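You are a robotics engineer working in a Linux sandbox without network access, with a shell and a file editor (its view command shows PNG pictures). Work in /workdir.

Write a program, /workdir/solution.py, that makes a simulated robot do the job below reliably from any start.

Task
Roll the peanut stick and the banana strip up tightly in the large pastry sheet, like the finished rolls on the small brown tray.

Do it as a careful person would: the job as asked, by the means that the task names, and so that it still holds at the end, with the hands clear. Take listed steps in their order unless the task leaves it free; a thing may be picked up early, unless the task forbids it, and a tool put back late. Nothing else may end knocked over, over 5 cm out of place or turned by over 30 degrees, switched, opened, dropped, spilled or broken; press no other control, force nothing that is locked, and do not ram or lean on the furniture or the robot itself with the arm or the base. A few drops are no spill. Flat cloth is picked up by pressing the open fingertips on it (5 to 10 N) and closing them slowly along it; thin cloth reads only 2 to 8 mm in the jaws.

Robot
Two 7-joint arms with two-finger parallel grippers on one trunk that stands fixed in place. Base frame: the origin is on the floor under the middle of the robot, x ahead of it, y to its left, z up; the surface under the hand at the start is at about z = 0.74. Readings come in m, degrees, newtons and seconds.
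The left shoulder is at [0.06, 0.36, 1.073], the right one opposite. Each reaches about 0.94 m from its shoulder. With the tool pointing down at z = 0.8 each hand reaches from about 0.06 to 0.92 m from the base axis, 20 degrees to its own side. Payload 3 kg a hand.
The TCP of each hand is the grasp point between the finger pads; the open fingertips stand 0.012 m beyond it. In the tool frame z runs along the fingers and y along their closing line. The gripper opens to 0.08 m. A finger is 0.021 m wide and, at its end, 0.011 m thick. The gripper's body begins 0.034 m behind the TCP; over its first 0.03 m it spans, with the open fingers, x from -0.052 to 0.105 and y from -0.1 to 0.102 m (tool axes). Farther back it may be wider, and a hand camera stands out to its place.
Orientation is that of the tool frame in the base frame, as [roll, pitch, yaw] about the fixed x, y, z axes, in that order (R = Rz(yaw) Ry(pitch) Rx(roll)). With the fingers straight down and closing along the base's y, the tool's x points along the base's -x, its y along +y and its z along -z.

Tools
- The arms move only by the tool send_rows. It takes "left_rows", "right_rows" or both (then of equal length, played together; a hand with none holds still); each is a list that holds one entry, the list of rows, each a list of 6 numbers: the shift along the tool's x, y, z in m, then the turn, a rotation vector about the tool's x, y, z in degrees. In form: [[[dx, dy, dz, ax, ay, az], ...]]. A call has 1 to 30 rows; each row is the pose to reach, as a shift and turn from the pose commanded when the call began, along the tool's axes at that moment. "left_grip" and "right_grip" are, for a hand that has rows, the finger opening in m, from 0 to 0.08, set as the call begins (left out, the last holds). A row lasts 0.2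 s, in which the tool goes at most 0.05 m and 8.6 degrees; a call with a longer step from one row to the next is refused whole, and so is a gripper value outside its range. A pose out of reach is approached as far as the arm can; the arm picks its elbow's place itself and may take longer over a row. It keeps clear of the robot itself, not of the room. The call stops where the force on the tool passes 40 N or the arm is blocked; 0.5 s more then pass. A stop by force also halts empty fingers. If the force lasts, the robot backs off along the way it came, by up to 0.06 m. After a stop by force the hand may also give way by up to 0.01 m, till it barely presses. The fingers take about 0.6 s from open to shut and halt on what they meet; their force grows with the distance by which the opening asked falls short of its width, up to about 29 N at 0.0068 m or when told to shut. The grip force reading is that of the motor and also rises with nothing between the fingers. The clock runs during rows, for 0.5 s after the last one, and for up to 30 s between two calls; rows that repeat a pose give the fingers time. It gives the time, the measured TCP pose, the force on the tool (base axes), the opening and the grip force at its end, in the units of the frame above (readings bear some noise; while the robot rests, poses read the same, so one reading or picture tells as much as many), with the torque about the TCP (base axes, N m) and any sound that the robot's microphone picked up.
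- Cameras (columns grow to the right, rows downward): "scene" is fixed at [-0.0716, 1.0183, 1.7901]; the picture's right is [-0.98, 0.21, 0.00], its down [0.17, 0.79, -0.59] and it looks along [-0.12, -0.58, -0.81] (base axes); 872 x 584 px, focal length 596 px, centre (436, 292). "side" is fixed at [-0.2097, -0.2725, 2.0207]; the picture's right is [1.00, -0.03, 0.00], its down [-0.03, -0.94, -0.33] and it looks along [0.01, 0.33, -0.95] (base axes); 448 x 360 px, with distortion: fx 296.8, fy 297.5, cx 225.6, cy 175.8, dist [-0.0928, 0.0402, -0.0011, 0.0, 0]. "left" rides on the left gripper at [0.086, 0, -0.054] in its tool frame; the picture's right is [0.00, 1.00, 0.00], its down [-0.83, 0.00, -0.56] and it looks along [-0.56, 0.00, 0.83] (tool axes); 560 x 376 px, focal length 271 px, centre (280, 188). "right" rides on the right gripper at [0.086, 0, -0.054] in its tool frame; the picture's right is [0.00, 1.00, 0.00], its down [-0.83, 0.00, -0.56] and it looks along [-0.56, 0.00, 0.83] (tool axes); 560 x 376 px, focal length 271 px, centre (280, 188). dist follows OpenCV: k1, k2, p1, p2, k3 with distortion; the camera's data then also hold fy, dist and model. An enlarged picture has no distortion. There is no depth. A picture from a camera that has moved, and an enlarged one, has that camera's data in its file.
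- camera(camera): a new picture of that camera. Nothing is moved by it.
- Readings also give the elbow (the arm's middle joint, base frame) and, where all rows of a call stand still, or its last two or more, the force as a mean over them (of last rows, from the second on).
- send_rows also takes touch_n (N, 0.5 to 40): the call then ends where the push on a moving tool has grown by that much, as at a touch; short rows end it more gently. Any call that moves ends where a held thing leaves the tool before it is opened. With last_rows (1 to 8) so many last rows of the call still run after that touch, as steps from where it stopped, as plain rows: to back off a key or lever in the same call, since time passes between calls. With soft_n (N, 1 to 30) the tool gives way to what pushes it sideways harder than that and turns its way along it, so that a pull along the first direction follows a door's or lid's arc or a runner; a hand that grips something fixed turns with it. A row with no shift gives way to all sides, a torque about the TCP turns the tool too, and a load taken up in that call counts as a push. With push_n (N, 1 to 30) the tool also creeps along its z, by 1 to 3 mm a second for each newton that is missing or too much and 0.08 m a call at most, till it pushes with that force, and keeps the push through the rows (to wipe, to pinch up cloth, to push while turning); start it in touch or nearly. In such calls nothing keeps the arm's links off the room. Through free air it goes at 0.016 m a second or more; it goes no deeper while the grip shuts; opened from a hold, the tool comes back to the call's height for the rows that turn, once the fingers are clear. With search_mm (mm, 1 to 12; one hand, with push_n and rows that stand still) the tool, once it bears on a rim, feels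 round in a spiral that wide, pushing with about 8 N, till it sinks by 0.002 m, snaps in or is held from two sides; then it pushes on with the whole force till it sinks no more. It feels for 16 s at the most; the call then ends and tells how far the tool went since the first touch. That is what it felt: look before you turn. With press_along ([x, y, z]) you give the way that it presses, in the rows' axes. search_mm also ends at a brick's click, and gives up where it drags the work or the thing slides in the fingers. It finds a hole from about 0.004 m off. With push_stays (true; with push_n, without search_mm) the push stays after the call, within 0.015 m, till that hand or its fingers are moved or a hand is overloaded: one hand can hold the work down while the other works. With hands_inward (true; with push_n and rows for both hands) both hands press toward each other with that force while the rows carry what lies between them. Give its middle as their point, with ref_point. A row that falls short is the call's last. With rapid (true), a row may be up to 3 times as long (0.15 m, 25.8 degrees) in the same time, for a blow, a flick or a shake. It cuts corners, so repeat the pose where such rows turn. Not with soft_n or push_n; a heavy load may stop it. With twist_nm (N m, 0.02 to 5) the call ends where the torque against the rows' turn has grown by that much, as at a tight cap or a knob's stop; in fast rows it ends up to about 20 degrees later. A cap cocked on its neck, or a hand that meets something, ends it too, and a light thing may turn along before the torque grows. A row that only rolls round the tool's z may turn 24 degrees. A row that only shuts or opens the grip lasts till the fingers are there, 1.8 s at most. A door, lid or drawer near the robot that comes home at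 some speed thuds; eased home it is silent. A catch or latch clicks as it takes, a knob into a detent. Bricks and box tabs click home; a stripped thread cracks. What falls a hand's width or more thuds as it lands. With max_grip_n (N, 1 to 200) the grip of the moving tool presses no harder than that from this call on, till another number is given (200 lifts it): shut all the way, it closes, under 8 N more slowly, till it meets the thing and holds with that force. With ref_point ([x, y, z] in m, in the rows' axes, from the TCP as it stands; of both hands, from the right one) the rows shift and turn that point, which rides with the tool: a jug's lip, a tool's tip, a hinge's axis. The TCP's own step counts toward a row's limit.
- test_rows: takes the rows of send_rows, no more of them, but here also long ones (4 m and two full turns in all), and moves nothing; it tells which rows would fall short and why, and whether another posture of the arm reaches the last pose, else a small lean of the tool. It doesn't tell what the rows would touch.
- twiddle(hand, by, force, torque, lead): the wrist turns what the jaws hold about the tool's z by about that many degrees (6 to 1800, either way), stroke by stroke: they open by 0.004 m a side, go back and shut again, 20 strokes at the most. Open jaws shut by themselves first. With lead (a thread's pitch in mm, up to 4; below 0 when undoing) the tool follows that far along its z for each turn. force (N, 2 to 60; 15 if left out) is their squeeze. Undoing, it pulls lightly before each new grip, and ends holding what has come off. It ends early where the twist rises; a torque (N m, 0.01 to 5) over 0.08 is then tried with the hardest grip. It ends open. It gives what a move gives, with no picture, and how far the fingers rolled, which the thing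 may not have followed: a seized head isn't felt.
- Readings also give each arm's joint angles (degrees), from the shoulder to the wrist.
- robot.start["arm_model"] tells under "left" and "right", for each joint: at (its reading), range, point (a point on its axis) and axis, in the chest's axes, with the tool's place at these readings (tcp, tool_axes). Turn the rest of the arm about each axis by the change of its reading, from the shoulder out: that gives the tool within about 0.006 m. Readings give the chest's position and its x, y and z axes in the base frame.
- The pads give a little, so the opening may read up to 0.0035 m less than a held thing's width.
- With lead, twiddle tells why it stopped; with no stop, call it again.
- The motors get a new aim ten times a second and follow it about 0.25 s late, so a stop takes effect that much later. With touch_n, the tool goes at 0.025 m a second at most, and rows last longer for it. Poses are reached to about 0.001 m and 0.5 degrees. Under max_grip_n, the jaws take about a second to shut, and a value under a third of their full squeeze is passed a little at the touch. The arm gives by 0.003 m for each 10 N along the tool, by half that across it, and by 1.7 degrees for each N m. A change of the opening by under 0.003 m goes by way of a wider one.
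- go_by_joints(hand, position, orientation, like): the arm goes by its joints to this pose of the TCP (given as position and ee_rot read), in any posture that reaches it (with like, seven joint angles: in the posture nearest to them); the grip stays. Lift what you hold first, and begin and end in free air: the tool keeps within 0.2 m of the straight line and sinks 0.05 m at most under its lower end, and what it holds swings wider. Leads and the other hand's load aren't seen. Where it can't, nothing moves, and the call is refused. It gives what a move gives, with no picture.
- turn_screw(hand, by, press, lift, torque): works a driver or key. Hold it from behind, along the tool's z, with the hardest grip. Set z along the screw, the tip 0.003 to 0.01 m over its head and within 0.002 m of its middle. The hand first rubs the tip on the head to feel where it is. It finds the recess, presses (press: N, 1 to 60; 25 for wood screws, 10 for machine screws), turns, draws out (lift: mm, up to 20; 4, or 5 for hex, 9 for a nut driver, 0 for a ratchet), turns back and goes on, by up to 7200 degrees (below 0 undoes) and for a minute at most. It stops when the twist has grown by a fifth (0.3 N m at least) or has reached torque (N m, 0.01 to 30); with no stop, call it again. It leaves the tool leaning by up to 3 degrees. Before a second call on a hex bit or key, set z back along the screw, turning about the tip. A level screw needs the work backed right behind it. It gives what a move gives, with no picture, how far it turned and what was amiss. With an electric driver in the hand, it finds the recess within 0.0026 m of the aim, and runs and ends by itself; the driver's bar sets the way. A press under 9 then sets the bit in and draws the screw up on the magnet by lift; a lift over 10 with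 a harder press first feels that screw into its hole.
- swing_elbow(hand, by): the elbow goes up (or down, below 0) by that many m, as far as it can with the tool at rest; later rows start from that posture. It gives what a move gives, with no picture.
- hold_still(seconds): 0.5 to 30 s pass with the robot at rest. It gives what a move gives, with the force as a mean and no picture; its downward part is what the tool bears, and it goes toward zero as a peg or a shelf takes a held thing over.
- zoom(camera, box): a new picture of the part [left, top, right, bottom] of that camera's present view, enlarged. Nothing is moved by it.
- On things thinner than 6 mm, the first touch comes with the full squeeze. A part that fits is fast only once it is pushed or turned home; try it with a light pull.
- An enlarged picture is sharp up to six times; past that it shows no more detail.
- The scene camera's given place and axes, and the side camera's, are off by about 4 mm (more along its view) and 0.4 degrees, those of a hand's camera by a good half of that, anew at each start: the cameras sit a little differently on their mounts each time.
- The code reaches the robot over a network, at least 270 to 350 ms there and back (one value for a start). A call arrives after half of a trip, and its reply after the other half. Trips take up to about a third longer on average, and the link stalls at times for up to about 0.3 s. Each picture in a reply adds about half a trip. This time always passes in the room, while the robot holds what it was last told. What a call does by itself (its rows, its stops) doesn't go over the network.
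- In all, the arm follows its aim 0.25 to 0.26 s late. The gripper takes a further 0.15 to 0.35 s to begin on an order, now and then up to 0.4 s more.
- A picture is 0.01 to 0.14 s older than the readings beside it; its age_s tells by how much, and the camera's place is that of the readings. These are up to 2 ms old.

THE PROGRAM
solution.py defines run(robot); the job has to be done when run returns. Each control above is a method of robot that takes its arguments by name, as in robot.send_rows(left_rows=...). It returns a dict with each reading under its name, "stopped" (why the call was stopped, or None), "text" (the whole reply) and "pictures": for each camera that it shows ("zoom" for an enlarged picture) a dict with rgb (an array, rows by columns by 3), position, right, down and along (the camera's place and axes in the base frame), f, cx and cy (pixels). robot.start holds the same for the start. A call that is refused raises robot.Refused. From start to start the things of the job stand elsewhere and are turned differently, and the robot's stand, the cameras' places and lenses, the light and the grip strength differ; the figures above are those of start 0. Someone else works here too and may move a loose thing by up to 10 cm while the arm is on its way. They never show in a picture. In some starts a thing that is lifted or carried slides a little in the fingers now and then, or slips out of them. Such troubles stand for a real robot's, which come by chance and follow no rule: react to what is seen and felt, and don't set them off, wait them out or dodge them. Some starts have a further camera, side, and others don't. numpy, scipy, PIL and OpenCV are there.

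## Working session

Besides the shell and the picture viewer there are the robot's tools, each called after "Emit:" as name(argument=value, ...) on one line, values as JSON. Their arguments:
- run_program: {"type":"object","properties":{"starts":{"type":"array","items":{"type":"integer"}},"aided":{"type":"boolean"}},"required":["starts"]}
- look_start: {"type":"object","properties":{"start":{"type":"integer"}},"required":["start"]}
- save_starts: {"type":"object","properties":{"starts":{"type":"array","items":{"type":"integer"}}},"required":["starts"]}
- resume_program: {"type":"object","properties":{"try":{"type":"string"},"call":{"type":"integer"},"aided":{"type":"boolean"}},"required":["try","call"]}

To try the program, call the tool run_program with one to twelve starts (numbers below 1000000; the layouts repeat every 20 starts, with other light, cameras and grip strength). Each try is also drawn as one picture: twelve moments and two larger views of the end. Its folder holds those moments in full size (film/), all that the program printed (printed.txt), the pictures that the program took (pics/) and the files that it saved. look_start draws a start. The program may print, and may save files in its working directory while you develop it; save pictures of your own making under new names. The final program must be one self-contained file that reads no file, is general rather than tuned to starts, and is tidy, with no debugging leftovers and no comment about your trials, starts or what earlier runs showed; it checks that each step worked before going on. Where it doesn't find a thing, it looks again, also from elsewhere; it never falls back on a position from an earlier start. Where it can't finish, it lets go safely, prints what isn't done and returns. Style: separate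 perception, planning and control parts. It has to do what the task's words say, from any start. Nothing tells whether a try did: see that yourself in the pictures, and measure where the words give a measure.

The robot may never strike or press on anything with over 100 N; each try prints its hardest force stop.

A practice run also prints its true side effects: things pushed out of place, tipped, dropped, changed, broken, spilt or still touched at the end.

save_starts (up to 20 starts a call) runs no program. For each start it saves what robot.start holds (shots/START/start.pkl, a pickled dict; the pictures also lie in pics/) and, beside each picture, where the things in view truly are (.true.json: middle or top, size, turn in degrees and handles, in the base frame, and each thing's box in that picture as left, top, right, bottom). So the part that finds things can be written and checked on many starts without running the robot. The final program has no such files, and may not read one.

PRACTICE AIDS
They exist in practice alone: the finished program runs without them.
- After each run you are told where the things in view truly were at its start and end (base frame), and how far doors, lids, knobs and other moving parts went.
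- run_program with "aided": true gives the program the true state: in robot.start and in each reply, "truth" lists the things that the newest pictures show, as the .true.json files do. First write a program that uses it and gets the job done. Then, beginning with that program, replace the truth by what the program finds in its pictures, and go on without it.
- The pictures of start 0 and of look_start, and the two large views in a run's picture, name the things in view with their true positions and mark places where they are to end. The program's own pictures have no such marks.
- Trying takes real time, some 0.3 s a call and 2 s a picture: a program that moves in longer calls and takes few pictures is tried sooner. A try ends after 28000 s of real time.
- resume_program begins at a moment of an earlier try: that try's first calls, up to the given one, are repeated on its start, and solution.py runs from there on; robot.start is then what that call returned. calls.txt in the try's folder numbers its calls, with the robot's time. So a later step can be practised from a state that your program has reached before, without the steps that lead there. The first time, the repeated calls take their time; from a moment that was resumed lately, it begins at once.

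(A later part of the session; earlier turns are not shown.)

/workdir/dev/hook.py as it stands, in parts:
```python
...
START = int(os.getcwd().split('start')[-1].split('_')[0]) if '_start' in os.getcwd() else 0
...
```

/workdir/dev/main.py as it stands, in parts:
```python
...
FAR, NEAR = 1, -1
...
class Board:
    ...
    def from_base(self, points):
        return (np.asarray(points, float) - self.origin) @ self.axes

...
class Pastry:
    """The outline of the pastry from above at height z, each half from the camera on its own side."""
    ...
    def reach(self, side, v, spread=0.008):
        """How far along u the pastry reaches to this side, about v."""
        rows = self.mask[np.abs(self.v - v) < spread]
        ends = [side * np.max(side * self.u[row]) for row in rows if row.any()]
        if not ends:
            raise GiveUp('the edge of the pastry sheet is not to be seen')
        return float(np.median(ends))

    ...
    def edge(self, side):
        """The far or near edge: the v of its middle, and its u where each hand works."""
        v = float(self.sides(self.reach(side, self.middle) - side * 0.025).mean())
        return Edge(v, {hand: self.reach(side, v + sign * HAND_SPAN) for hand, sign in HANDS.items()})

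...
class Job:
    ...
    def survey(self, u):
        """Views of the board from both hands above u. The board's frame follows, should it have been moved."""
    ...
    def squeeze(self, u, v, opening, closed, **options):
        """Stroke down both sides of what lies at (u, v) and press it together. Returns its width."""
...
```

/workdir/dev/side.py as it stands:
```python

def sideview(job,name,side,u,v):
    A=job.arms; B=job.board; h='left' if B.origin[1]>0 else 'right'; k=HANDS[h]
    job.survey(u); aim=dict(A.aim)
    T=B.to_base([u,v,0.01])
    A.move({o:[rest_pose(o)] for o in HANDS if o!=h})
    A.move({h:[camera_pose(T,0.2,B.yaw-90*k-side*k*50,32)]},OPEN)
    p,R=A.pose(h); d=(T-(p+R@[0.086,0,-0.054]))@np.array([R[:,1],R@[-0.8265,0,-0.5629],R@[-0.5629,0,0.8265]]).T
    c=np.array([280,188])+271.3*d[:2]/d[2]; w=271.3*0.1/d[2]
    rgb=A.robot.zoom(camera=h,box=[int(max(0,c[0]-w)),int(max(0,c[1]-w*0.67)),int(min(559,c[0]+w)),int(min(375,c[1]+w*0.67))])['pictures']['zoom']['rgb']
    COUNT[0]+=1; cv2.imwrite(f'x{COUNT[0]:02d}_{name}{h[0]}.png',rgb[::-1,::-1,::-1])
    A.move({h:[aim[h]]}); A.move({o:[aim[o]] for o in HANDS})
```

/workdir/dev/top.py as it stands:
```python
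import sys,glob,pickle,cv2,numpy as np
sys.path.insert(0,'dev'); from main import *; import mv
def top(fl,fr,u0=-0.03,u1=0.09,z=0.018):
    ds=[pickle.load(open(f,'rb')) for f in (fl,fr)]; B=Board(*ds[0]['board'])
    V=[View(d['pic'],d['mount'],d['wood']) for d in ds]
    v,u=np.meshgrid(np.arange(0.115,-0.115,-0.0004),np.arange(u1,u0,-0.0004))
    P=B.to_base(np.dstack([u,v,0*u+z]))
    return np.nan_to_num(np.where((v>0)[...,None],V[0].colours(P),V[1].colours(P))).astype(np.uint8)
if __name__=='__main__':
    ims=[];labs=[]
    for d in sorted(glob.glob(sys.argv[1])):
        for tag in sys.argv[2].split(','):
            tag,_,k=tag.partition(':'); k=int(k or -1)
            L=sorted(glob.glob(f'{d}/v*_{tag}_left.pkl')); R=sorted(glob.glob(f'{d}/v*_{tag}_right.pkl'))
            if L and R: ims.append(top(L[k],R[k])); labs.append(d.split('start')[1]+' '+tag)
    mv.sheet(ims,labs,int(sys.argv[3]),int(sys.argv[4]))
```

```bash
cd /workdir; python3 dev/top.py 'runs/045_start798' firmbundle,windnearflap:0,windnearflap:1,windnearflap:2,firmroll:0,end 3 600; grep -n -E '^\[(2[0-6][0-9])\.' runs/045_start798/calls.log | cut -c1-330
```

```text
69:[200.7] windfarflap send_rows {'left_rows': 5} | l [13.7 70.2 22.7] F[0.5, 0.5, 0.3] w 0.0013 g 38.1 E[ 37  37 119] q[ -16   62   64  118 -101   63   25] | r [ 11.7 -65.7  23.5] F[0.3, 0.5, -0.4] w 0.0016 g 37.8 E[ 29 -58 115] q[ -59   71   70  138 -119   56   -9] 
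70:[202.1] windfarflap send_rows {'max_grip_n': 200, 'left_rows': 1, 'left_grip': 0.008} | l [13.  69.8 23. ] F[0.2, -1.1, -0.2] w 0.009 g 0.1 E[ 37  37 119] q[ -16   62   64  118 -101   63   25] | r [ 11.9 -65.9  23.5] F[0.5, -0.5, -1.1] w 0.0071 g 0.2 E[ 29 -58 115] q[ -59   71   70  138 -119   56   -9] 
71:[204.9] windfarflap send_rows {'left_rows': 9} | l [-7.4 70.2 55.1] F[0.1, 0.3, -0.6] w 0.009 g 0.0 E[ 37  40 116] q[-23  69  73 113 -76  67   5] | r [ -6.7 -66.4  54.6] F[-0.9, -0.3, -0.2] w 0.0071 g 0.1 E[ 30 -57 116] q[-56  71  78 131 -82  68 -29] 
72:[206.7] windfarflap send_rows {'max_grip_n': 200, 'left_rows': 2, 'left_grip': 0.08} | l [ 40.3 106.6 109.2] F[-0.6, 0.5, 0.0] w 0.0795 g 0.1 E[ 35  44 119] q[-30  65  78 113 -71  70  -3] | r [  39.7 -106.   110.1] F[0.1, -0.6, -0.8] w 0.0798 g 0.0 E[ 29 -57 118] q[-59  69  83 124 -75  73 -38] 
73:[209.4] firmbundle send_rows {'max_grip_n': 200, 'left_rows': 1, 'left_grip': 0.08} | l [ 39.7 104.5 110.5] F[-0.6, 0.1, 0.3] w 0.0795 g 0.1 E[ 35  43 119] q[-30  65  78 113 -71  70  -3] | r [  40.  -104.7  108.8] F[-0.5, 0.2, -0.6] w 0.0798 g 0.0 E[ 29 -57 118] q[-58  69  83 124 -75  73 -38] 
74:[213.6] firmbundle send_rows {'max_grip_n': 200, 'left_rows': 8, 'left_grip': 0.044} | l [ 60.8 428.9 260.7] F[-0.5, 0.0, -0.2] w 0.0437 g 0.1 E[ 14  64 122] q[-90  68 110 137 -61  87 -40] | r [38.3  1.5 50.4] F[0.1, 0.0, 0.5] w 0.0441 g 0.1 E[ 34 -50 115] q[-42  73  76 119 -81  70 -26] 
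75:[214.9] firmbundle send_rows {'right_rows': 2} | r [39.9  0.9 31.9] F[0.3, 0.1, -0.2] w 0.0441 g 0.0 E[ 35 -50 114] q[-41  74  74 118 -82  69 -26] 
76:[217.3] firmbundle send_rows {'touch_n': 6, 'right_rows': 7} | r [38.6  0.8  4.2] F[0.4, 0.7, 0.4] w 0.0441 g 0.1 E[ 35 -50 112] q[-40  76  71 117 -85  67 -26] 
77:[219.7] firmbundle send_rows {'max_grip_n': 200, 'right_rows': 3, 'right_grip': 0.0345} | r [38.9  0.6  4.7] F[-0.6, 0.5, 0.3] w 0.0344 g 0.2 E[ 35 -50 112] q[-40  76  71 117 -85  67 -26] 
78:[221.6] firmbundle send_rows {'max_grip_n': 12, 'right_rows': 3, 'right_grip': 0.072} | r [38.9  0.6  4.7] F[-0.9, -0.8, -0.5] w 0.0715 g 0.1 E[ 35 -50 112] q[-40  76  71 117 -85  67 -26] 
79:[223.4] firmbundle send_rows {'right_rows': 4} | r [38.4  0.  48.9] F[-0.8, -0.6, 0.0] w 0.0715 g 0.0 E[ 35 -51 115] q[-42  73  76 119 -81  70 -27] 
80:[226.1] windnearflap send_rows {'max_grip_n': 200, 'left_rows': 9, 'left_grip': 0.08} | l [-18.8 104.9 110.6] F[-0.5, -0.1, -0.1] w 0.0797 g 0.2 E[ 35  44 121] q[-31  62  79 121 -70  68   4] | r [ -18.8 -105.1  110.9] F[0.3, 0.5, -0.3] w 0.0798 g 0.0 E[ 25 -60 119] q[-66  68  86 136 -76  72 -34] 
81:[229.5] windnearflap send_rows {'max_grip_n': 200, 'left_rows': 3, 'left_grip': 0.039} | l [-29.8  69.7  29.8] F[0.0, -0.2, -0.1] w 0.0395 g 0.0 E[ 37  39 116] q[-20  69  70 115 -78  64   8] | r [-32.7 -65.4  29.3] F[1.1, 0.9, 0.1] w 0.0393 g 0.0 E[ 29 -58 116] q[-57  71  75 135 -86  66 -26] 
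82:[231.2] windnearflap send_rows {'left_rows': 3} | l [-29.8  69.7   4.9] F[0.5, 0.0, -0.5] w 0.0395 g 0.1 E[ 38  39 115] q[-19  70  67 114 -79  61   8] | r [-30.9 -65.8   4.6] F[0.1, -0.1, -0.2] w 0.0393 g 0.0 E[ 30 -57 114] q[-56  72  71 134 -89  64 -25] 
83:[233.3] windnearflap send_rows {'push_n': 8, 'left_rows': 6} | l [-29.8  69.4   1. ] F[-0.5, 1.2, 7.2] w 0.0394 g 0.1 E[ 38  39 115] q[-19  70  66 114 -80  61   8] | r [-30.8 -66.    1. ] F[-0.4, -2.7, 8.3] w 0.0393 g 0.1 E[ 30 -57 115] q[-55  72  71 134 -89  64 -25] 
84:[235.9] windnearflap send_rows {'push_n': 8, 'max_grip_n': 200, 'left_rows': 5, 'left_grip': 0.0} | l [-28.1  69.2   1. ] F[3.5, 0.5, 8.8] w 0.002 g 37.9 E[ 38  39 115] q[-19  70  66 114 -80  61   8] | r [-30.8 -65.6   1. ] F[1.7, 0.0, 9.1] w 0.0 g 26.4 E[ 30 -57 115] q[-55  72  71 133 -89  64 -25] 
85:[237.3] windnearflap send_rows {'max_grip_n': 200, 'left_rows': 3, 'left_grip': 0.0} | l [-30.8  70.8   2.2] F[-0.2, -0.7, -1.2] w 0.002 g 37.6 E[ 38  39 115] q[-19  70  66 114 -79  61   8] | r [-32.4 -66.3   2.3] F[1.0, -0.1, 0.1] w 0.0 g 26.2 E[ 30 -57 114] q[-56  72  71 134 -89  64 -25] 
86:[238.5] windnearflap send_rows {'left_rows': 1} | l [-30.9  70.8   4.3] F[0.7, 1.0, 1.0] w 0.002 g 37.7 E[ 37  39 115] q[-19  70  66 114 -79  61   8] | r [-32.1 -66.5   4.2] F[-0.3, -0.5, -0.6] w 0.0 g 26.0 E[ 30 -57 115] q[-56  72  71 134 -88  64 -25] 
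87:[240.6] windnearflap send_rows {'max_grip_n': 12, 'left_rows': 3, 'left_grip': 0.04} | l [-30.9  70.8   4.2] F[0.1, -0.1, 0.5] w 0.0395 g 0.1 E[ 37  39 115] q[-19  70  66 114 -79  61   8] | r [-32.1 -66.4   4.1] F[0.3, -0.5, 0.4] w 0.04 g 0.0 E[ 30 -57 115] q[-56  72  71 134 -88  64 -25] 
88:[242.8] windnearflap send_rows {'left_rows': 6} | l [-32.1  70.5  44.1] F[-0.2, 0.1, 0.4] w 0.0395 g 0.0 E[ 37  40 117] q[-21  67  71 116 -76  64   7] | r [-31.7 -66.7  44.6] F[-0.7, 0.4, 0.0] w 0.04 g 0.1 E[ 29 -58 116] q[-58  70  77 135 -84  67 -27] 
89:[244.3] windnearflap send_rows {'max_grip_n': 200, 'left_rows': 2, 'left_grip': 0.08} | l [-19.8 105.8 110.1] F[-1.2, 0.4, 0.4] w 0.0796 g 0.1 E[ 35  44 121] q[-31  61  79 121 -69  66   3] | r [ -19.6 -104.7  109.2] F[-0.5, 0.9, 0.4] w 0.0799 g 0.1 E[ 25 -59 119] q[-66  67  86 136 -76  71 -34] 
90:[248.0] windnearflap send_rows {'max_grip_n': 200, 'left_rows': 2, 'left_grip': 0.039} | l [-26.6  70.5  29.4] F[-0.1, -0.1, 0.5] w 0.0395 g 0.0 E[ 37  40 116] q[-20  68  69 115 -77  63   7] | r [-33.8 -65.5  30.2] F[0.6, 0.0, -0.6] w 0.0392 g 0.1 E[ 29 -57 116] q[-58  70  74 135 -86  65 -26] 
91:[249.6] windnearflap send_rows {'left_rows': 3} | l [-26.6  70.    4.7] F[0.2, 0.3, -0.2] w 0.0395 g 0.1 E[ 38  39 115] q[-19  70  66 114 -79  61   8] | r [-32.7 -65.    4.7] F[-0.1, 0.7, -0.6] w 0.0392 g 0.1 E[ 30 -57 115] q[-56  71  71 134 -89  64 -25] 
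92:[251.7] windnearflap send_rows {'push_n': 8, 'left_rows': 6} | l [-26.2  70.9   0.9] F[0.1, 1.2, 7.3] w 0.0395 g 0.1 E[ 37  39 115] q[-19  69  66 114 -79  60   8] | r [-32.6 -65.    1.1] F[0.3, -3.2, 7.4] w 0.0392 g 0.1 E[ 30 -57 115] q[-55  71  70 134 -90  63 -24] 
93:[254.1] windnearflap send_rows {'push_n': 8, 'max_grip_n': 200, 'left_rows': 5, 'left_grip': 0.0} | l [-24.7  70.8   1. ] F[3.6, 0.8, 6.0] w 0.0019 g 38.4 E[ 37  39 115] q[-19  69  66 114 -79  60   8] | r [-30.8 -64.5   1.2] F[3.1, 0.3, 9.7] w 0.0021 g 38.3 E[ 30 -57 115] q[-55  71  70 134 -89  63 -25] 
94:[255.7] windnearflap send_rows {'max_grip_n': 200, 'left_rows': 3, 'left_grip': 0.0} | l [-28.7  70.7   3. ] F[0.4, -0.5, 0.9] w 0.0019 g 37.5 E[ 37  38 115] q[-19  69  66 114 -79  60   8] | r [-35.3 -65.7   2.1] F[-0.6, 0.1, 0.0] w 0.0021 g 38.1 E[ 30 -57 115] q[-56  71  70 134 -89  63 -25] 
95:[257.9] windnearflap send_rows {'left_rows': 7} | l [-8.6 71.7 24.1] F[1.0, 0.0, 0.1] w 0.0019 g 38.3 E[ 37  39 116] q[-20  68  68 113 -76  62   5] | r [ -9.  -64.6  23.4] F[0.4, -0.7, -1.1] w 0.0021 g 37.6 E[ 30 -56 116] q[-54  70  73 131 -85  65 -28] 
96:[260.0] windnearflap send_rows {'left_rows': 6} | l [10.  70.6 27.6] F[-0.4, 0.2, 0.0] w 0.0019 g 38.0 E[ 38  39 113] q[-20  75  70 102 -62  69  -9] | r [ 11.9 -64.5  28.3] F[-0.6, 0.1, 0.0] w 0.0021 g 38.1 E[ 33 -53 114] q[-46  73  73 117 -69  77 -38] 
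97:[261.7] windnearflap send_rows {'left_rows': 4} | l [22.9 71.  24.8] F[-0.1, -0.6, 0.3] w 0.0019 g 38.1 E[ 38  39 111] q[-19  79  71  94 -54  76 -16] | r [ 21.7 -65.3  23.9] F[-0.7, -0.1, -0.1] w 0.0021 g 37.6 E[ 35 -50 113] q[-41  76  72 106 -61  86 -42] 
98:[263.2] windnearflap send_rows {'max_grip_n': 200, 'left_rows': 1, 'left_grip': 0.008} | l [23.  71.2 24.8] F[0.3, 0.6, -1.3] w 0.0078 g 0.1 E[ 38  39 111] q[-19  79  71  94 -54  76 -16] | r [ 21.9 -65.1  24.3] F[-0.5, -0.1, -0.7] w 0.0079 g 0.0 E[ 35 -50 112] q[-40  76  72 106 -61  86 -42] 
99:[265.4] windnearflap send_rows {'left_rows': 7} | l [42.2 70.7 55. ] F[0.2, 0.5, 0.1] w 0.0078 g 0.0 E[ 37  40 116] q[-21  68  70 107 -72  65  -2] | r [ 41.9 -65.1  55.3] F[0.6, 0.2, 0.7] w 0.0079 g 0.1 E[ 31 -54 116] q[-50  70  76 122 -79  68 -33] 
100:[267.2] windnearflap send_rows {'max_grip_n': 200, 'left_rows': 2, 'left_grip': 0.08} | l [ 29.1 105.4 109.7] F[-0.1, -0.3, -0.4] w 0.0798 g 0.1 E[ 35  43 121] q[-29  62  76 115 -68  67  -3] | r [  29.5 -105.3  109.3] F[-0.3, -0.3, 0.4] w 0.08 g 0.0 E[ 28 -57 119] q[-60  66  83 126 -74  71 -38] 
```

View /workdir/dev/m.png

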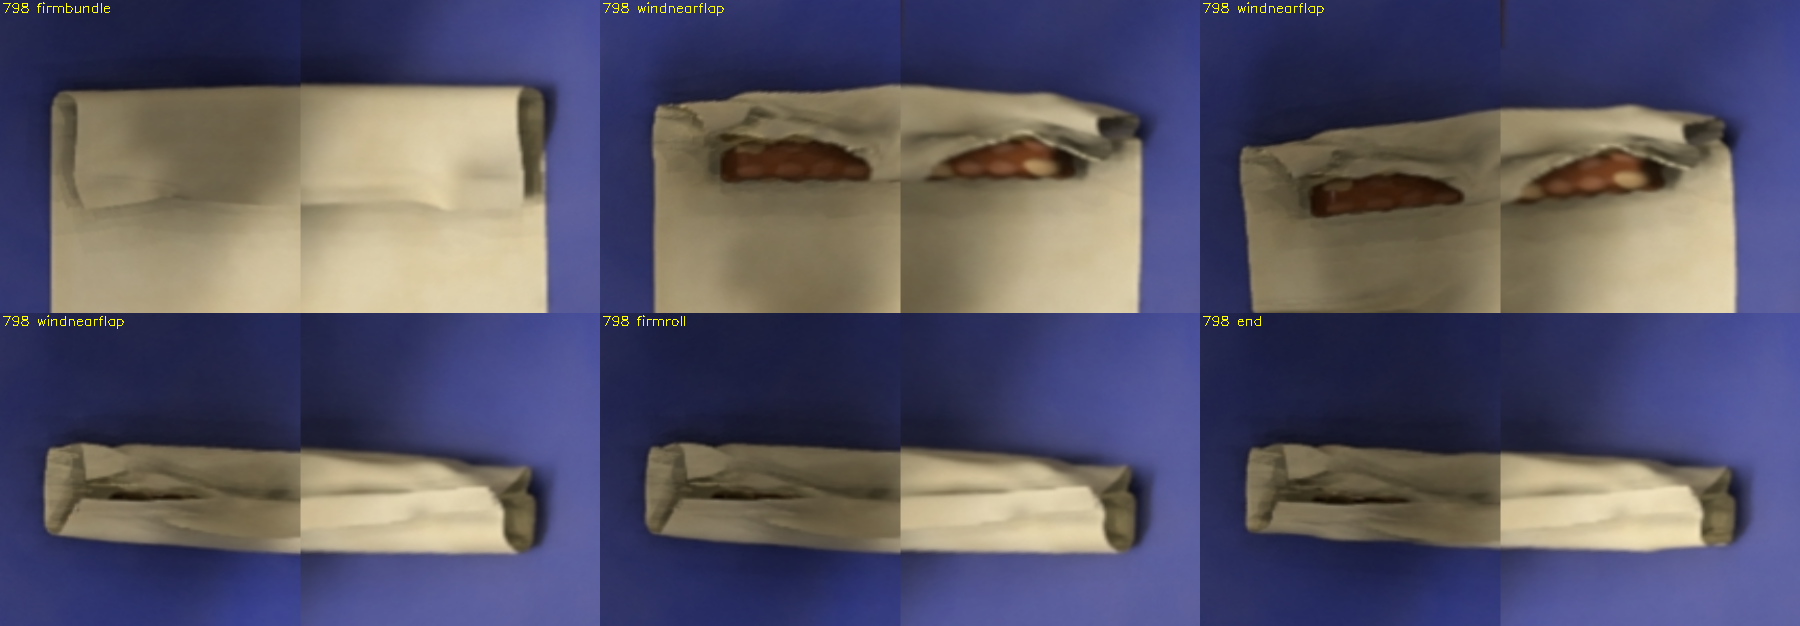

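```bash
cd /workdir; for d in runs/041_* runs/042_* runs/045_*; do echo "== $d"; awk '/scoop_edge/{print prev} /survey/{prev=$0} /is_wound 1/{print prev} /firm_bundle/{f=1; print sq} /squeeze/{sq=$0} f&&/survey/{print; f=0}' $d/log.txt | sed -e 's/Board([^)]*)//' | cut -c1-140; done
```

```text
== runs/041_start712
[181] survey 60.0 -> .  sheet u[122. -48. -50. 119.] v-2 p[31. -3.  9.] b[47. -5.  9.]
[220] survey 38.7 -> .  sheet u[ 58. -47. -50.  55.] v-1 p[27. -3.  9.] b[46. -4.  9.]
[237] squeeze 38.0 -2.5 44.0 36.0 -> 36.1 w 0.072 0.0441 gap 0.398
[246] survey -20.0 -> .  sheet u[ 58. -47. -50.  56.] v-1 p[31. -3.  9.] b[47. -4.  9.]
== runs/041_start721
[148] survey 60.0 -> .  sheet u[120. -50. -50. 119.] v-2 p[31. -4.  9.] b[47. -3.  9.]
[186] survey 38.6 -> .  sheet u[ 56. -50. -48.  56.] v-3 p[26. -3.  9.] b[45. -3.  9.]
[204] squeeze 38.0 -2.5 44.0 36.0 -> 35.8 w 0.0435 0.0721 gap 0.38
[207] survey -20.0 -> .  sheet u[ 56. -50. -49.  57.] v-2 p[29. -3.  9.] b[45. -3.  9.]
== runs/041_start726
[155] survey 60.0 -> .  sheet u[121. -49. -49. 120.] v4 p[31.  4.  9.] b[47.  4.  9.]
[193] survey 37.9 -> .  sheet u[ 53. -48. -49.  56.] v5 p[25.  4.  9.] b[43.  5.  9.]
[211] squeeze 36.0 5.8 44.0 36.0 -> 35.8 w 0.0444 0.072 gap 0.358
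[213] survey -20.0 -> .  sheet u[ 54. -48. -49.  57.] v6 p[29.  4.  9.] b[44.  6.  9.]
== runs/041_start729
[156] survey 60.0 -> .  sheet u[121. 119. -51. -48.] v4 p[34.  4.  9.] b[50.  4.  9.]
[192] survey 39.7 -> .  sheet u[ 57.  57. -51. -48.] v4 p[29.  4.  9.] b[47.  5.  9.]
[209] squeeze 38.0 2.0 44.0 36.0 -> 35.8 w 0.044 0.0718 gap 0.406
[211] survey -20.0 -> .  sheet u[ 58.  58. -50. -47.] v4 p[30.  4.  9.] b[46.  6.  9.]
== runs/041_start730
[150] survey 60.0 -> .  sheet u[120. 119. -52. -49.] v-10 p[32. -9.  9.] b[ 48. -10.   9.]
[188] survey 40.7 -> .  sheet u[ 57.  56. -52. -49.] v-10 p[28. -9.  9.] b[ 46. -10.   9.]
[204] squeeze 40.5 -10.5 44.0 36.0 -> 35.8 w 0.044 0.0721 gap 0.37
[205] survey -20.0 -> .  sheet u[ 58.  58. -50. -49.] v-10 p[32. -9.  9.] b[ 48. -10.   9.]
== runs/041_start733
[155] survey 60.0 -> .  sheet u[117. 120. -50. -53.] v-7 p[ 32. -10.   9.] b[48. -7.  9.]
[193] survey 40.3 -> .  sheet u[ 56.  58. -50. -52.] v-7 p[ 30. -10.   9.] b[46. -7.  9.]
[209] squeeze 40.5 -6.0 44.0 36.0 -> 36.3 w 0.0723 0.044 gap 0.398
[211] survey -20.0 -> .  sheet u[ 57.  58. -50. -51.] v-6 p[32. -9.  9.] b[48. -7.  9.]
== runs/042_start740
[169] survey 60.0 -> .  sheet u[123. -46. -51. 118.] v-9 p[ 31. -11.   9.] b[47. -7.  9.]
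[205] survey 37.6 -> .  sheet u[ 55. -46. -51.  54.] v-8 p[ 26. -12.   9.] b[44. -7.  9.]
[223] squeeze 36.0 -8.0 44.0 36.0 -> 36.3 w 0.0719 0.044 gap 0.468
[225] survey -20.0 -> .  sheet u[ 55. -46. -51.  55.] v-8 p[ 28. -11.   9.] b[45. -7.  9.]
== runs/042_start742
[169] survey 60.0 -> .  sheet u[120. 119. -50. -49.] v-5 p[31. -6.  9.] b[47. -3.  9.]
[206] survey 38.4 -> .  sheet u[ 56.  55. -49. -49.] v-6 p[26. -6.  9.] b[45. -3.  9.]
[222] squeeze 38.0 -5.0 44.0 36.0 -> 35.0 w 0.0441 0.0726 gap 0.549
[224] survey -20.0 -> .  sheet u[ 57.  56. -49. -49.] v-5 p[29. -7.  9.] b[45. -3.  9.]
== runs/042_start743
[158] survey 60.0 -> .  sheet u[120. 118. -52. -50.] v-3 p[31. -0.  9.] b[47. -1.  9.]
[195] survey 38.3 -> .  sheet u[ 57.  55. -51. -49.] v-3 p[26. -1.  9.] b[45. -2.  9.]
[214] squeeze 37.5 -4.0 44.0 36.0 -> 35.9 w 0.0439 0.0721 gap 0.504
[217] survey -20.0 -> .  sheet u[ 58.  56. -51. -49.] v-3 p[30. -0.  9.] b[46. -1.  9.]
== runs/042_start744
[178] survey 60.0 -> .  sheet u[119. 119. -51. -50.] v-13 p[ 30. -16.   9.] b[ 47. -10.   9.]
[215] survey 38.4 -> .  sheet u[ 56.  56. -49. -49.] v-11 p[ 26. -14.   9.] b[45. -9.  9.]
[231] squeeze 38.5 -10.0 44.0 36.0 -> 36.2 w 0.0719 0.0441 gap 0.472
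[234] survey -20.0 -> .  sheet u[ 57.  58. -49. -49.] v-11 p[ 32. -14.   9.] b[48. -8.  9.]
== runs/042_start765
[164] survey 60.0 -> .  sheet u[120. 120. -49. -50.] v-12 p[ 31. -13.   9.] b[ 47. -12.   9.]
[200] survey 38.3 -> .  sheet u[ 56.  57. -48. -50.] v-12 p[ 27. -13.   9.] b[ 46. -12.   9.]
[217] squeeze 38.5 -11.5 44.0 36.0 -> 35.9 w 0.072 0.0442 gap 0.475
[219] survey -20.0 -> .  sheet u[ 57.  59. -47. -50.] v-12 p[ 31. -14.   9.] b[ 47. -12.   9.]
== runs/042_start767
[170] survey 60.0 -> .  sheet u[122. 120. -49. -48.] v-15 p[ 31. -17.   9.] b[ 47. -15.   9.]
[207] survey 37.3 -> .  sheet u[ 56.  56. -49. -47.] v-15 p[ 25. -17.   9.] b[ 44. -14.   9.]
[226] squeeze 36.0 -14.5 44.0 36.0 -> 36.2 w 0.0439 0.0722 gap 0.501
[229] survey -20.0 -> .  sheet u[ 58.  56. -49. -47.] v-14 p[ 28. -17.   9.] b[ 45. -14.   9.]
== runs/042_start768
[167] survey 60.0 -> .  sheet u[121. 119. -50. -47.] v-21 p[ 32. -20.   9.] b[ 48. -20.   9.]
[203] survey 38.9 -> .  sheet u[ 58.  56. -49. -48.] v-21 p[ 28. -20.   9.] b[ 46. -20.   9.]
[220] squeeze 38.5 -19.5 44.0 36.0 -> 39.0 w 0.0444 0.0724 gap 0.508
[223] survey -20.0 -> .  sheet u[ 59.  56. -49. -47.] v-20 p[ 29. -20.   9.] b[ 45. -20.   9.]
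== runs/042_start771
[173] survey 60.0 -> .  sheet u[121. 121. -48. -49.] v-9 p[33. -6.  9.] b[ 49. -12.   9.]
[211] survey 39.1 -> .  sheet u[ 57.  57. -48. -48.] v-9 p[26. -5.  9.] b[ 46. -12.   9.]
[230] squeeze 38.0 -8.0 44.0 36.0 -> 34.8 w 0.0722 0.0439 gap 0.488
[233] survey -20.0 -> .  sheet u[ 57.  57. -48. -48.] v-9 p[30. -5.  9.] b[ 46. -12.   9.]
== runs/045_start774
[168] survey 60.0 -> .  sheet u[121. -50. -50. 120.] v-4 p[33. -5.  9.] b[49. -4.  9.]
[205] survey 39.3 -> .  sheet u[ 57. -50. -48.  57.] v-4 p[28. -5.  9.] b[46. -4.  9.]
[222] squeeze 38.5 -4.5 44.0 34.5 -> 34.1 w 0.0442 0.0723 gap 0.504
[224] survey -20.0 -> .  sheet u[ 57. -48. -47.  59.] v-4 p[31. -5.  9.] b[47. -4.  9.]
== runs/045_start775
[149] survey 60.0 -> .  sheet u[119. 120. -50. -50.] v2 p[33. -2.  9.] b[49.  3.  9.]
[184] survey 40.7 -> .  sheet u[ 56.  56. -49. -50.] v2 p[29. -2.  9.] b[46.  3.  9.]
[200] squeeze 39.5 2.5 44.0 34.5 -> 34.5 w 0.0439 0.0726 gap 0.51
[203] survey -20.0 -> .  sheet u[ 58.  58. -49. -50.] v2 p[32. -2.  9.] b[48.  3.  9.]
== runs/045_start776
[164] survey 60.0 -> .  sheet u[119. -51. -51. 118.] v3 p[32.  2.  9.] b[48.  2.  9.]
[199] survey 40.1 -> .  sheet u[ 56. -51. -51.  56.] v2 p[28.  1.  9.] b[46.  1.  9.]
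[215] squeeze 38.5 1.0 44.0 34.5 -> 34.4 w 0.0438 0.0727 gap 0.551
[218] survey -20.0 -> .  sheet u[ 58. -48. -50.  57.] v2 p[30.  1.  9.] b[47.  1.  9.]
== runs/045_start777
[159] survey 60.0 -> .  sheet u[120. 121. -49. -49.] v5 p[32.  4.  9.] b[48.  4.  9.]
[195] survey 39.2 -> .  sheet u[ 56.  57. -49. -49.] v5 p[27.  4.  9.] b[45.  5.  9.]
[216] squeeze 37.5 4.5 44.0 34.5 -> 34.9 w 0.0444 0.0718 gap 0.558
[218] survey -20.0 -> .  sheet u[ 56.  57. -49. -49.] v5 p[29.  4.  9.] b[45.  5.  9.]
== runs/045_start794
[162] survey 60.0 -> .  sheet u[120. -51. -50. 119.] v-4 p[31. -3.  9.] b[47. -3.  9.]
[196] survey 39.5 -> .  sheet u[ 56. -49. -51.  56.] v-4 p[27. -3.  9.] b[44. -3.  9.]
[212] squeeze 38.5 -2.5 44.0 34.5 -> 34.2 w 0.0438 0.0723 gap 0.503
[214] survey -20.0 -> .  sheet u[ 56. -48. -50.  56.] v-4 p[30. -3.  9.] b[46. -3.  9.]
== runs/045_start795
[158] survey 60.0 -> .  sheet u[119. 119. -51. -50.] v3 p[32.  2.  9.] b[48.  3.  9.]
[194] survey 39.9 -> .  sheet u[ 58.  57. -49. -50.] v4 p[28.  1.  9.] b[46.  4.  9.]
[210] squeeze 39.5 3.0 44.0 34.5 -> 34.4 w 0.0438 0.0725 gap 0.507
[213] survey -20.0 -> .  sheet u[ 57.  57. -48. -50.] v5 p[31.  2.  9.] b[47.  4.  9.]
== runs/045_start798
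[169] survey 60.0 -> .  sheet u[119. 119. -51. -51.] v1 p[31.  2.  9.] b[47.  1.  9.]
[207] survey 38.9 -> .  sheet u[ 56.  56. -51. -49.] v1 p[26.  2.  9.] b[46.  1.  9.]
[223] squeeze 39.5 1.0 44.0 34.5 -> 34.4 w 0.0437 0.0715 gap 0.54
[226] survey -20.0 -> .  sheet u[ 52.  56. -40. -41.] v2 p[30.  3.  9.] b[46.  2.  9.]
== runs/045_start799
[146] survey 60.0 -> .  sheet u[120. 117. -53. -50.] v-11 p[ 32. -11.   9.] b[48. -9.  9.]
[180] survey 39.7 -> .  sheet u[ 56.  55. -53. -50.] v-11 p[ 27. -10.   9.] b[45. -8.  9.]
[195] squeeze 38.5 -11.5 44.0 34.5 -> 36.8 w 0.0441 0.072 gap 0.51
[198] survey -20.0 -> .  sheet u[ 58.  58. -51. -48.] v-11 p[ 31. -10.   9.] b[47. -9.  9.]
```

```bash
cd /workdir; python3 dev/top.py 'runs/045_start799' firmbundle,windnearflap:0,windnearflap:1,firmroll:0,firmroll:1,end 3 600; cat dev/top.py
```

```text
import sys,glob,pickle,cv2,numpy as np
sys.path.insert(0,'dev'); from main import *; import mv
def top(fl,fr,u0=-0.03,u1=0.09,z=0.018):
    ds=[pickle.load(open(f,'rb')) for f in (fl,fr)]; B=Board(*ds[0]['board'])
    V=[View(d['pic'],d['mount'],d['wood']) for d in ds]
    v,u=np.meshgrid(np.arange(0.115,-0.115,-0.0004),np.arange(u1,u0,-0.0004))
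    P=B.to_base(np.dstack([u,v,0*u+z]))
    return np.nan_to_num(np.where((v>0)[...,None],V[0].colours(P),V[1].colours(P))).astype(np.uint8)
if __name__=='__main__':
    ims=[];labs=[]
    for d in sorted(glob.glob(sys.argv[1])):
        for tag in sys.argv[2].split(','):
            tag,_,k=tag.partition(':'); k=int(k or -1)
            L=sorted(glob.glob(f'{d}/v*_{tag}_left.pkl')); R=sorted(glob.glob(f'{d}/v*_{tag}_right.pkl'))
            if L and R: ims.append(top(L[k],R[k])); labs.append(d.split('start')[1]+' '+tag)
    mv.sheet(ims,labs,int(sys.argv[3]),int(sys.argv[4]))
```

View /workdir/dev/m.png

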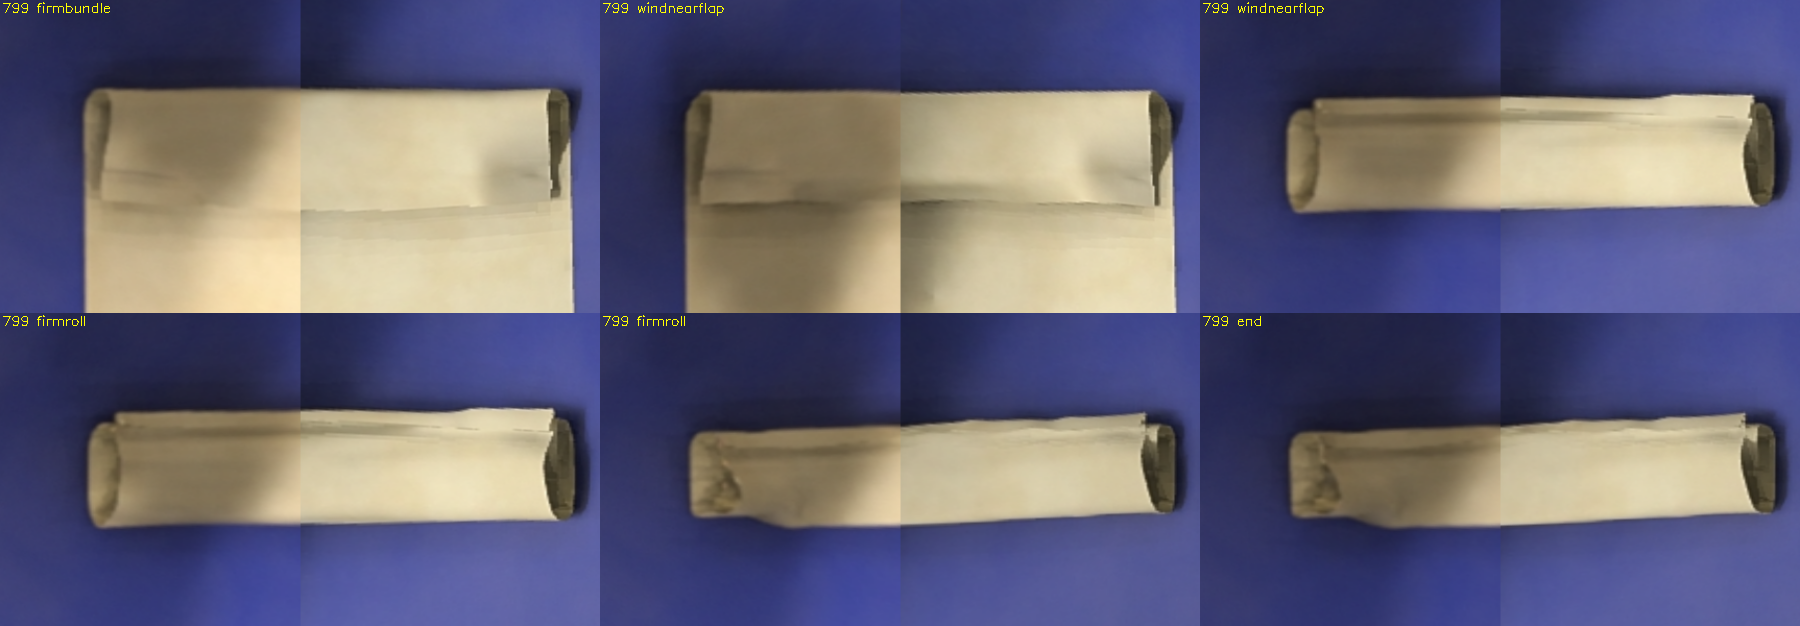

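```bash
cd /workdir; cp dev/main.py dev/old/main5.py; cat > dev/exp.py <<'EOF'

def _fb(self):
    if START%2: 
        bundle = Pastry(self.survey(0.04), self.board, z=0.012)
        v = bundle.edge(NEAR).v
        self.squeeze(bundle.reach(FAR, v, spread=0.04) - 0.0195, v, 0.046, 0.038)
Job.firm_bundle=_fb
_fr=Job.firm_roll
def _frx(self):
    _fr(self)
    c=self.board.from_base(TRUTH[PEANUT]['centre']); sideview(self,'after',FAR,c[0]+0.008,c[1])
Job.firm_roll=_frx
EOF
cat dev/main.py dev/hook.py dev/side.py dev/exp.py > solution.py
```

```text
(no output)
```

Emit:
run_program(starts=[800,802,804,806,808,810,812,818,801,803,805,807], aided=true)

```text
start 800: the program ran to its end; ended at 314 s after 164 calls; force stops 0; side effects: none; picture: runs/046_start800/film.png
truly, at the start (base frame, m): large pastry sheet middle [0.429, 0.0, 0.756]; peanut stick middle [0.43, 0.288, 0.752], turned -89.0 degrees; banana strip middle [0.353, 0.304, 0.748], turned -64.0 degrees; filling dish middle [0.458, 0.288, 0.745], turned -89.0 degrees; finished pastry roll middle [0.704, 0.088, 0.754], turned -73.0 degrees; small brown tray middle [0.734, 0.096, 0.751], turned -76.0 degrees; finished pastry roll middle [0.76, 0.102, 0.754], turned -80.0 degrees; blue pastry board middle [0.444, 0.011, 0.748], turned -93.0 degrees
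truly, at the end (base frame, m): large pastry sheet middle [0.475, -0.002, 0.766]; peanut stick middle [0.463, 0.001, 0.765], turned -91.0 degrees; banana strip middle [0.479, 0.001, 0.765], turned -91.0 degrees; filling dish middle [0.458, 0.288, 0.745], turned -89.0 degrees; blue pastry board middle [0.444, 0.011, 0.748], turned -93.0 degrees; finished pastry roll middle [0.704, 0.088, 0.754], turned -73.0 degrees; small brown tray middle [0.734, 0.096, 0.751], turned -76.0 degrees; finished pastry roll middle [0.76, 0.102, 0.754], turned -80.0 degrees

start 802: the program ran to its end; ended at 351 s after 178 calls; force stops 0; side effects: none; picture: runs/046_start802/film.png
truly, at the start (base frame, m): large pastry sheet middle [0.429, -0.1, 0.756]; peanut stick middle [0.345, 0.157, 0.748], turned -78.0 degrees; banana strip middle [0.49, 0.205, 0.752], turned 173.0 degrees; filling dish middle [0.485, 0.16, 0.745], turned -90.0 degrees; blue pastry board middle [0.467, -0.097, 0.748], turned -83.0 degrees; finished pastry roll middle [0.716, -0.013, 0.754], turned -100.0 degrees; small brown tray middle [0.746, -0.02, 0.751], turned -103.0 degrees; finished pastry roll middle [0.773, -0.026, 0.754], turned -107.0 degrees
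truly, at the end (base frame, m): large pastry sheet middle [0.504, -0.098, 0.767]; peanut stick middle [0.492, -0.106, 0.766], turned -82.0 degrees; banana strip middle [0.507, -0.094, 0.765], turned 98.0 degrees; filling dish middle [0.485, 0.16, 0.745], turned -90.0 degrees; blue pastry board middle [0.468, -0.097, 0.748], turned -83.0 degrees; finished pastry roll middle [0.716, -0.013, 0.754], turned -100.0 degrees; small brown tray middle [0.746, -0.02, 0.751], turned -103.0 degrees; finished pastry roll middle [0.773, -0.026, 0.754], turned -107.0 degrees

start 804: the program ran to its end; ended at 339 s after 167 calls; force stops 0; side effects: none; picture: runs/046_start804/film.png
truly, at the start (base frame, m): large pastry sheet middle [0.429, 0.0, 0.756]; peanut stick middle [0.372, 0.329, 0.748], turned 77.0 degrees; banana strip middle [0.479, 0.203, 0.752], turned -179.0 degrees; blue pastry board middle [0.441, 0.009, 0.748], turned -86.0 degrees; finished pastry roll middle [0.71, -0.018, 0.754], turned -61.0 degrees; small brown tray middle [0.738, -0.004, 0.751], turned -64.0 degrees; finished pastry roll middle [0.762, 0.008, 0.754], turned -68.0 degrees; filling dish middle [0.485, 0.26, 0.745], turned -90.0 degrees
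truly, at the end (base frame, m): large pastry sheet middle [0.475, -0.002, 0.766]; peanut stick middle [0.464, -0.005, 0.765], turned 95.0 degrees; banana strip middle [0.48, -0.001, 0.765], turned -85.0 degrees; filling dish middle [0.485, 0.26, 0.745], turned -90.0 degrees; blue pastry board middle [0.441, 0.009, 0.748], turned -86.0 degrees; finished pastry roll middle [0.71, -0.018, 0.754], turned -61.0 degrees; small brown tray middle [0.738, -0.004, 0.751], turned -64.0 degrees; finished pastry roll middle [0.762, 0.008, 0.754], turned -68.0 degrees

start 806: the program ran to its end; ended at 317 s after 164 calls; force stops 0; side effects: none; picture: runs/046_start806/film.png
truly, at the start (base frame, m): large pastry sheet middle [0.479, -0.15, 0.756]; peanut stick middle [0.402, 0.085, 0.748], turned -73.0 degrees; banana strip middle [0.563, 0.11, 0.752], turned -90.0 degrees; filling dish middle [0.535, 0.11, 0.745], turned -90.0 degrees; finished pastry roll middle [0.751, 0.022, 0.754], turned -81.0 degrees; blue pastry board middle [0.512, -0.154, 0.748], turned -98.0 degrees; small brown tray middle [0.781, 0.025, 0.751], turned -84.0 degrees; finished pastry roll middle [0.808, 0.028, 0.754], turned -88.0 degrees
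truly, at the end (base frame, m): large pastry sheet middle [0.547, -0.151, 0.768]; peanut stick middle [0.537, -0.152, 0.765], turned -97.0 degrees; banana strip middle [0.553, -0.152, 0.765], turned -97.0 degrees; filling dish middle [0.535, 0.11, 0.745], turned -90.0 degrees; finished pastry roll middle [0.751, 0.022, 0.754], turned -81.0 degrees; small brown tray middle [0.781, 0.025, 0.751], turned -84.0 degrees; blue pastry board middle [0.512, -0.154, 0.748], turned -98.0 degrees; finished pastry roll middle [0.808, 0.028, 0.754], turned -88.0 degrees

start 808: the program ran to its end; ended at 322 s after 164 calls; force stops 0; side effects: none; picture: runs/046_start808/film.png
truly, at the start (base frame, m): large pastry sheet middle [0.479, -0.05, 0.756]; peanut stick middle [0.513, 0.202, 0.752], turned -89.0 degrees; banana strip middle [0.421, 0.197, 0.748], turned -103.0 degrees; filling dish middle [0.536, 0.212, 0.745], turned -89.0 degrees; blue pastry board middle [0.49, -0.032, 0.748], turned -90.0 degrees; finished pastry roll middle [0.757, 0.069, 0.754], turned -54.0 degrees; small brown tray middle [0.782, 0.086, 0.751], turned -57.0 degrees; finished pastry roll middle [0.805, 0.101, 0.754], turned -61.0 degrees
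truly, at the end (base frame, m): large pastry sheet middle [0.523, -0.049, 0.767]; peanut stick middle [0.51, -0.049, 0.765], turned -88.0 degrees; banana strip middle [0.527, -0.051, 0.765], turned -88.0 degrees; filling dish middle [0.536, 0.212, 0.745], turned -89.0 degrees; blue pastry board middle [0.49, -0.032, 0.748], turned -90.0 degrees; finished pastry roll middle [0.757, 0.069, 0.754], turned -54.0 degrees; small brown tray middle [0.782, 0.086, 0.751], turned -57.0 degrees; finished pastry roll middle [0.805, 0.101, 0.754], turned -61.0 degrees

start 810: the program ran to its end; ended at 118 s after 66 calls; force stops 0; side effects: none; picture: runs/046_start810/film.png
truly, at the start (base frame, m): large pastry sheet middle [0.479, -0.05, 0.755]; peanut stick middle [0.4, 0.232, 0.748], turned -69.0 degrees; banana strip middle [0.694, 0.234, 0.748], turned 42.0 degrees; finished pastry roll middle [0.766, -0.048, 0.754], turned -89.0 degrees; filling dish middle [0.535, 0.21, 0.745], turned -90.0 degrees; blue pastry board middle [0.526, -0.041, 0.748], turned -86.0 degrees; small brown tray middle [0.797, -0.049, 0.751], turned -92.0 degrees; finished pastry roll middle [0.824, -0.051, 0.754], turned -96.0 degrees
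truly, at the end (base frame, m): large pastry sheet middle [0.583, -0.038, 0.755]; peanut stick middle [0.4, 0.232, 0.748], turned -69.0 degrees; banana strip middle [0.694, 0.234, 0.748], turned 42.0 degrees; filling dish middle [0.535, 0.21, 0.745], turned -90.0 degrees; blue pastry board middle [0.526, -0.041, 0.748], turned -86.0 degrees; finished pastry roll middle [0.766, -0.048, 0.754], turned -89.0 degrees; small brown tray middle [0.797, -0.049, 0.751], turned -92.0 degrees; finished pastry roll middle [0.824, -0.051, 0.754], turned -96.0 degrees
GIVEUP the edge of the pastry sheet is not to be seen

start 812: the program ran to its end; ended at 345 s after 170 calls; force stops 0; side effects: none; picture: runs/046_start812/film.png
truly, at the start (base frame, m): large pastry sheet middle [0.329, 0.0, 0.756]; peanut stick middle [0.328, 0.275, 0.752], turned -88.0 degrees; banana strip middle [0.413, 0.26, 0.752], turned -90.0 degrees; finished pastry roll middle [0.656, 0.06, 0.754], turned -93.0 degrees; finished pastry roll middle [0.598, 0.059, 0.754], turned -86.0 degrees; small brown tray middle [0.628, 0.06, 0.751], turned -89.0 degrees; filling dish middle [0.385, 0.26, 0.745], turned -90.0 degrees
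truly, at the end (base frame, m): large pastry sheet middle [0.383, -0.007, 0.766]; peanut stick middle [0.371, -0.005, 0.765], turned -90.0 degrees; banana strip middle [0.387, -0.007, 0.765], turned -90.0 degrees; filling dish middle [0.385, 0.26, 0.745], turned -90.0 degrees; blue pastry board middle [0.345, 0.007, 0.748], turned -92.0 degrees; finished pastry roll middle [0.598, 0.059, 0.754], turned -86.0 degrees; small brown tray middle [0.628, 0.06, 0.751], turned -89.0 degrees; finished pastry roll middle [0.656, 0.06, 0.754], turned -93.0 degrees

start 818: the program ran to its end; ended at 320 s after 164 calls; force stops 0; side effects: none; picture: runs/046_start818/film.png
truly, at the start (base frame, m): large pastry sheet middle [0.479, -0.1, 0.756]; peanut stick middle [0.517, 0.149, 0.752], turned 88.0 degrees; banana strip middle [0.563, 0.16, 0.752], turned -90.0 degrees; filling dish middle [0.535, 0.16, 0.745], turned -90.0 degrees; blue pastry board middle [0.511, -0.104, 0.748], turned -80.0 degrees; finished pastry roll middle [0.764, -0.055, 0.754], turned -90.0 degrees; small brown tray middle [0.794, -0.056, 0.751], turned -93.0 degrees; finished pastry roll middle [0.822, -0.057, 0.754], turned -97.0 degrees
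truly, at the end (base frame, m): large pastry sheet middle [0.543, -0.096, 0.768]; peanut stick middle [0.531, -0.097, 0.765], turned 101.0 degrees; banana strip middle [0.547, -0.092, 0.765], turned -79.0 degrees; filling dish middle [0.535, 0.16, 0.745], turned -90.0 degrees; blue pastry board middle [0.511, -0.104, 0.748], turned -80.0 degrees; finished pastry roll middle [0.764, -0.055, 0.754], turned -90.0 degrees; small brown tray middle [0.794, -0.056, 0.751], turned -93.0 degrees; finished pastry roll middle [0.822, -0.057, 0.754], turned -97.0 degrees

start 801: the program ran to its end; ended at 351 s after 173 calls; force stops 0; side effects: none; picture: runs/046_start801/film.png
truly, at the start (base frame, m): large pastry sheet middle [0.429, -0.15, 0.756]; peanut stick middle [0.457, 0.11, 0.752], turned -90.0 degrees; banana strip middle [0.57, 0.19, 0.748], turned -95.0 degrees; blue pastry board middle [0.47, -0.147, 0.748], turned -96.0 degrees; filling dish middle [0.485, 0.11, 0.745], turned -90.0 degrees; finished pastry roll middle [0.716, -0.062, 0.754], turned -91.0 degrees; small brown tray middle [0.746, -0.064, 0.751], turned -94.0 degrees; finished pastry roll middle [0.774, -0.066, 0.754], turned -98.0 degrees
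truly, at the end (base frame, m): large pastry sheet middle [0.502, -0.155, 0.767]; peanut stick middle [0.491, -0.153, 0.765], turned -95.0 degrees; banana strip middle [0.507, -0.158, 0.765], turned -95.0 degrees; filling dish middle [0.485, 0.11, 0.745], turned -90.0 degrees; blue pastry board middle [0.471, -0.147, 0.748], turned -96.0 degrees; finished pastry roll middle [0.716, -0.062, 0.754], turned -91.0 degrees; small brown tray middle [0.746, -0.064, 0.751], turned -94.0 degrees; finished pastry roll middle [0.774, -0.066, 0.754], turned -98.0 degrees

start 803: the program ran to its end; ended at 317 s after 166 calls; force stops 0; side effects: none; picture: runs/046_start803/film.png
truly, at the start (base frame, m): large pastry sheet middle [0.479, -0.05, 0.756]; peanut stick middle [0.496, 0.232, 0.752], turned -83.0 degrees; banana strip middle [0.423, 0.189, 0.748], turned 125.0 degrees; blue pastry board middle [0.475, -0.047, 0.748], turned -89.0 degrees; filling dish middle [0.523, 0.236, 0.745], turned -83.0 degrees; finished pastry roll middle [0.755, 0.013, 0.754], turned -77.0 degrees; small brown tray middle [0.785, 0.018, 0.751], turned -80.0 degrees; finished pastry roll middle [0.813, 0.023, 0.754], turned -84.0 degrees
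truly, at the end (base frame, m): large pastry sheet middle [0.504, -0.054, 0.767]; peanut stick middle [0.495, -0.053, 0.765], turned -89.0 degrees; banana strip middle [0.511, -0.052, 0.765], turned 91.0 degrees; filling dish middle [0.523, 0.236, 0.745], turned -83.0 degrees; blue pastry board middle [0.475, -0.047, 0.748], turned -89.0 degrees; finished pastry roll middle [0.755, 0.013, 0.754], turned -77.0 degrees; small brown tray middle [0.785, 0.018, 0.751], turned -80.0 degrees; finished pastry roll middle [0.813, 0.023, 0.754], turned -84.0 degrees; peanut roll pack middle [0.703, -0.4, 0.514], turned -88.0 degrees; peanut brittle pack middle [0.785, -0.4, 0.514], turned -91.0 degrees

start 805: the program ran to its end; ended at 347 s after 173 calls; force stops 0; side effects: none; picture: runs/046_start805/film.png
truly, at the start (base frame, m): large pastry sheet middle [0.429, 0.0, 0.756]; peanut stick middle [0.452, 0.282, 0.752], turned -82.0 degrees; banana strip middle [0.507, 0.29, 0.752], turned -82.0 degrees; blue pastry board middle [0.461, 0.012, 0.748], turned -86.0 degrees; finished pastry roll middle [0.716, -0.002, 0.754], turned -68.0 degrees; small brown tray middle [0.745, 0.008, 0.751], turned -71.0 degrees; finished pastry roll middle [0.771, 0.017, 0.754], turned -75.0 degrees; filling dish middle [0.48, 0.286, 0.745], turned -82.0 degrees
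truly, at the end (base frame, m): large pastry sheet middle [0.49, 0.002, 0.768]; peanut stick middle [0.479, 0.001, 0.765], turned -87.0 degrees; banana strip middle [0.495, 0.003, 0.765], turned -87.0 degrees; filling dish middle [0.48, 0.286, 0.745], turned -82.0 degrees; blue pastry board middle [0.461, 0.012, 0.748], turned -86.0 degrees; finished pastry roll middle [0.716, -0.002, 0.754], turned -68.0 degrees; small brown tray middle [0.745, 0.008, 0.751], turned -71.0 degrees; finished pastry roll middle [0.771, 0.017, 0.754], turned -75.0 degrees

start 807: the program ran to its end; ended at 328 s after 173 calls; force stops 0; side effects: none; picture: runs/046_start807/film.png
truly, at the start (base frame, m): large pastry sheet middle [0.479, -0.05, 0.756]; peanut stick middle [0.622, 0.189, 0.748], turned -94.0 degrees; banana strip middle [0.483, 0.232, 0.752], turned 100.0 degrees; filling dish middle [0.51, 0.225, 0.745], turned -79.0 degrees; blue pastry board middle [0.509, -0.037, 0.748], turned -87.0 degrees; finished pastry roll middle [0.747, 0.015, 0.754], turned -80.0 degrees; small brown tray middle [0.777, 0.018, 0.751], turned -83.0 degrees; finished pastry roll middle [0.804, 0.022, 0.754], turned -87.0 degrees
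truly, at the end (base frame, m): large pastry sheet middle [0.535, -0.053, 0.768]; peanut stick middle [0.527, -0.058, 0.765], turned -87.0 degrees; banana strip middle [0.542, -0.052, 0.765], turned 93.0 degrees; filling dish middle [0.51, 0.225, 0.745], turned -79.0 degrees; blue pastry board middle [0.509, -0.037, 0.748], turned -87.0 degrees; finished pastry roll middle [0.747, 0.015, 0.754], turned -80.0 degrees; small brown tray middle [0.777, 0.018, 0.751], turned -83.0 degrees; finished pastry roll middle [0.804, 0.022, 0.754], turned -87.0 degrees
```

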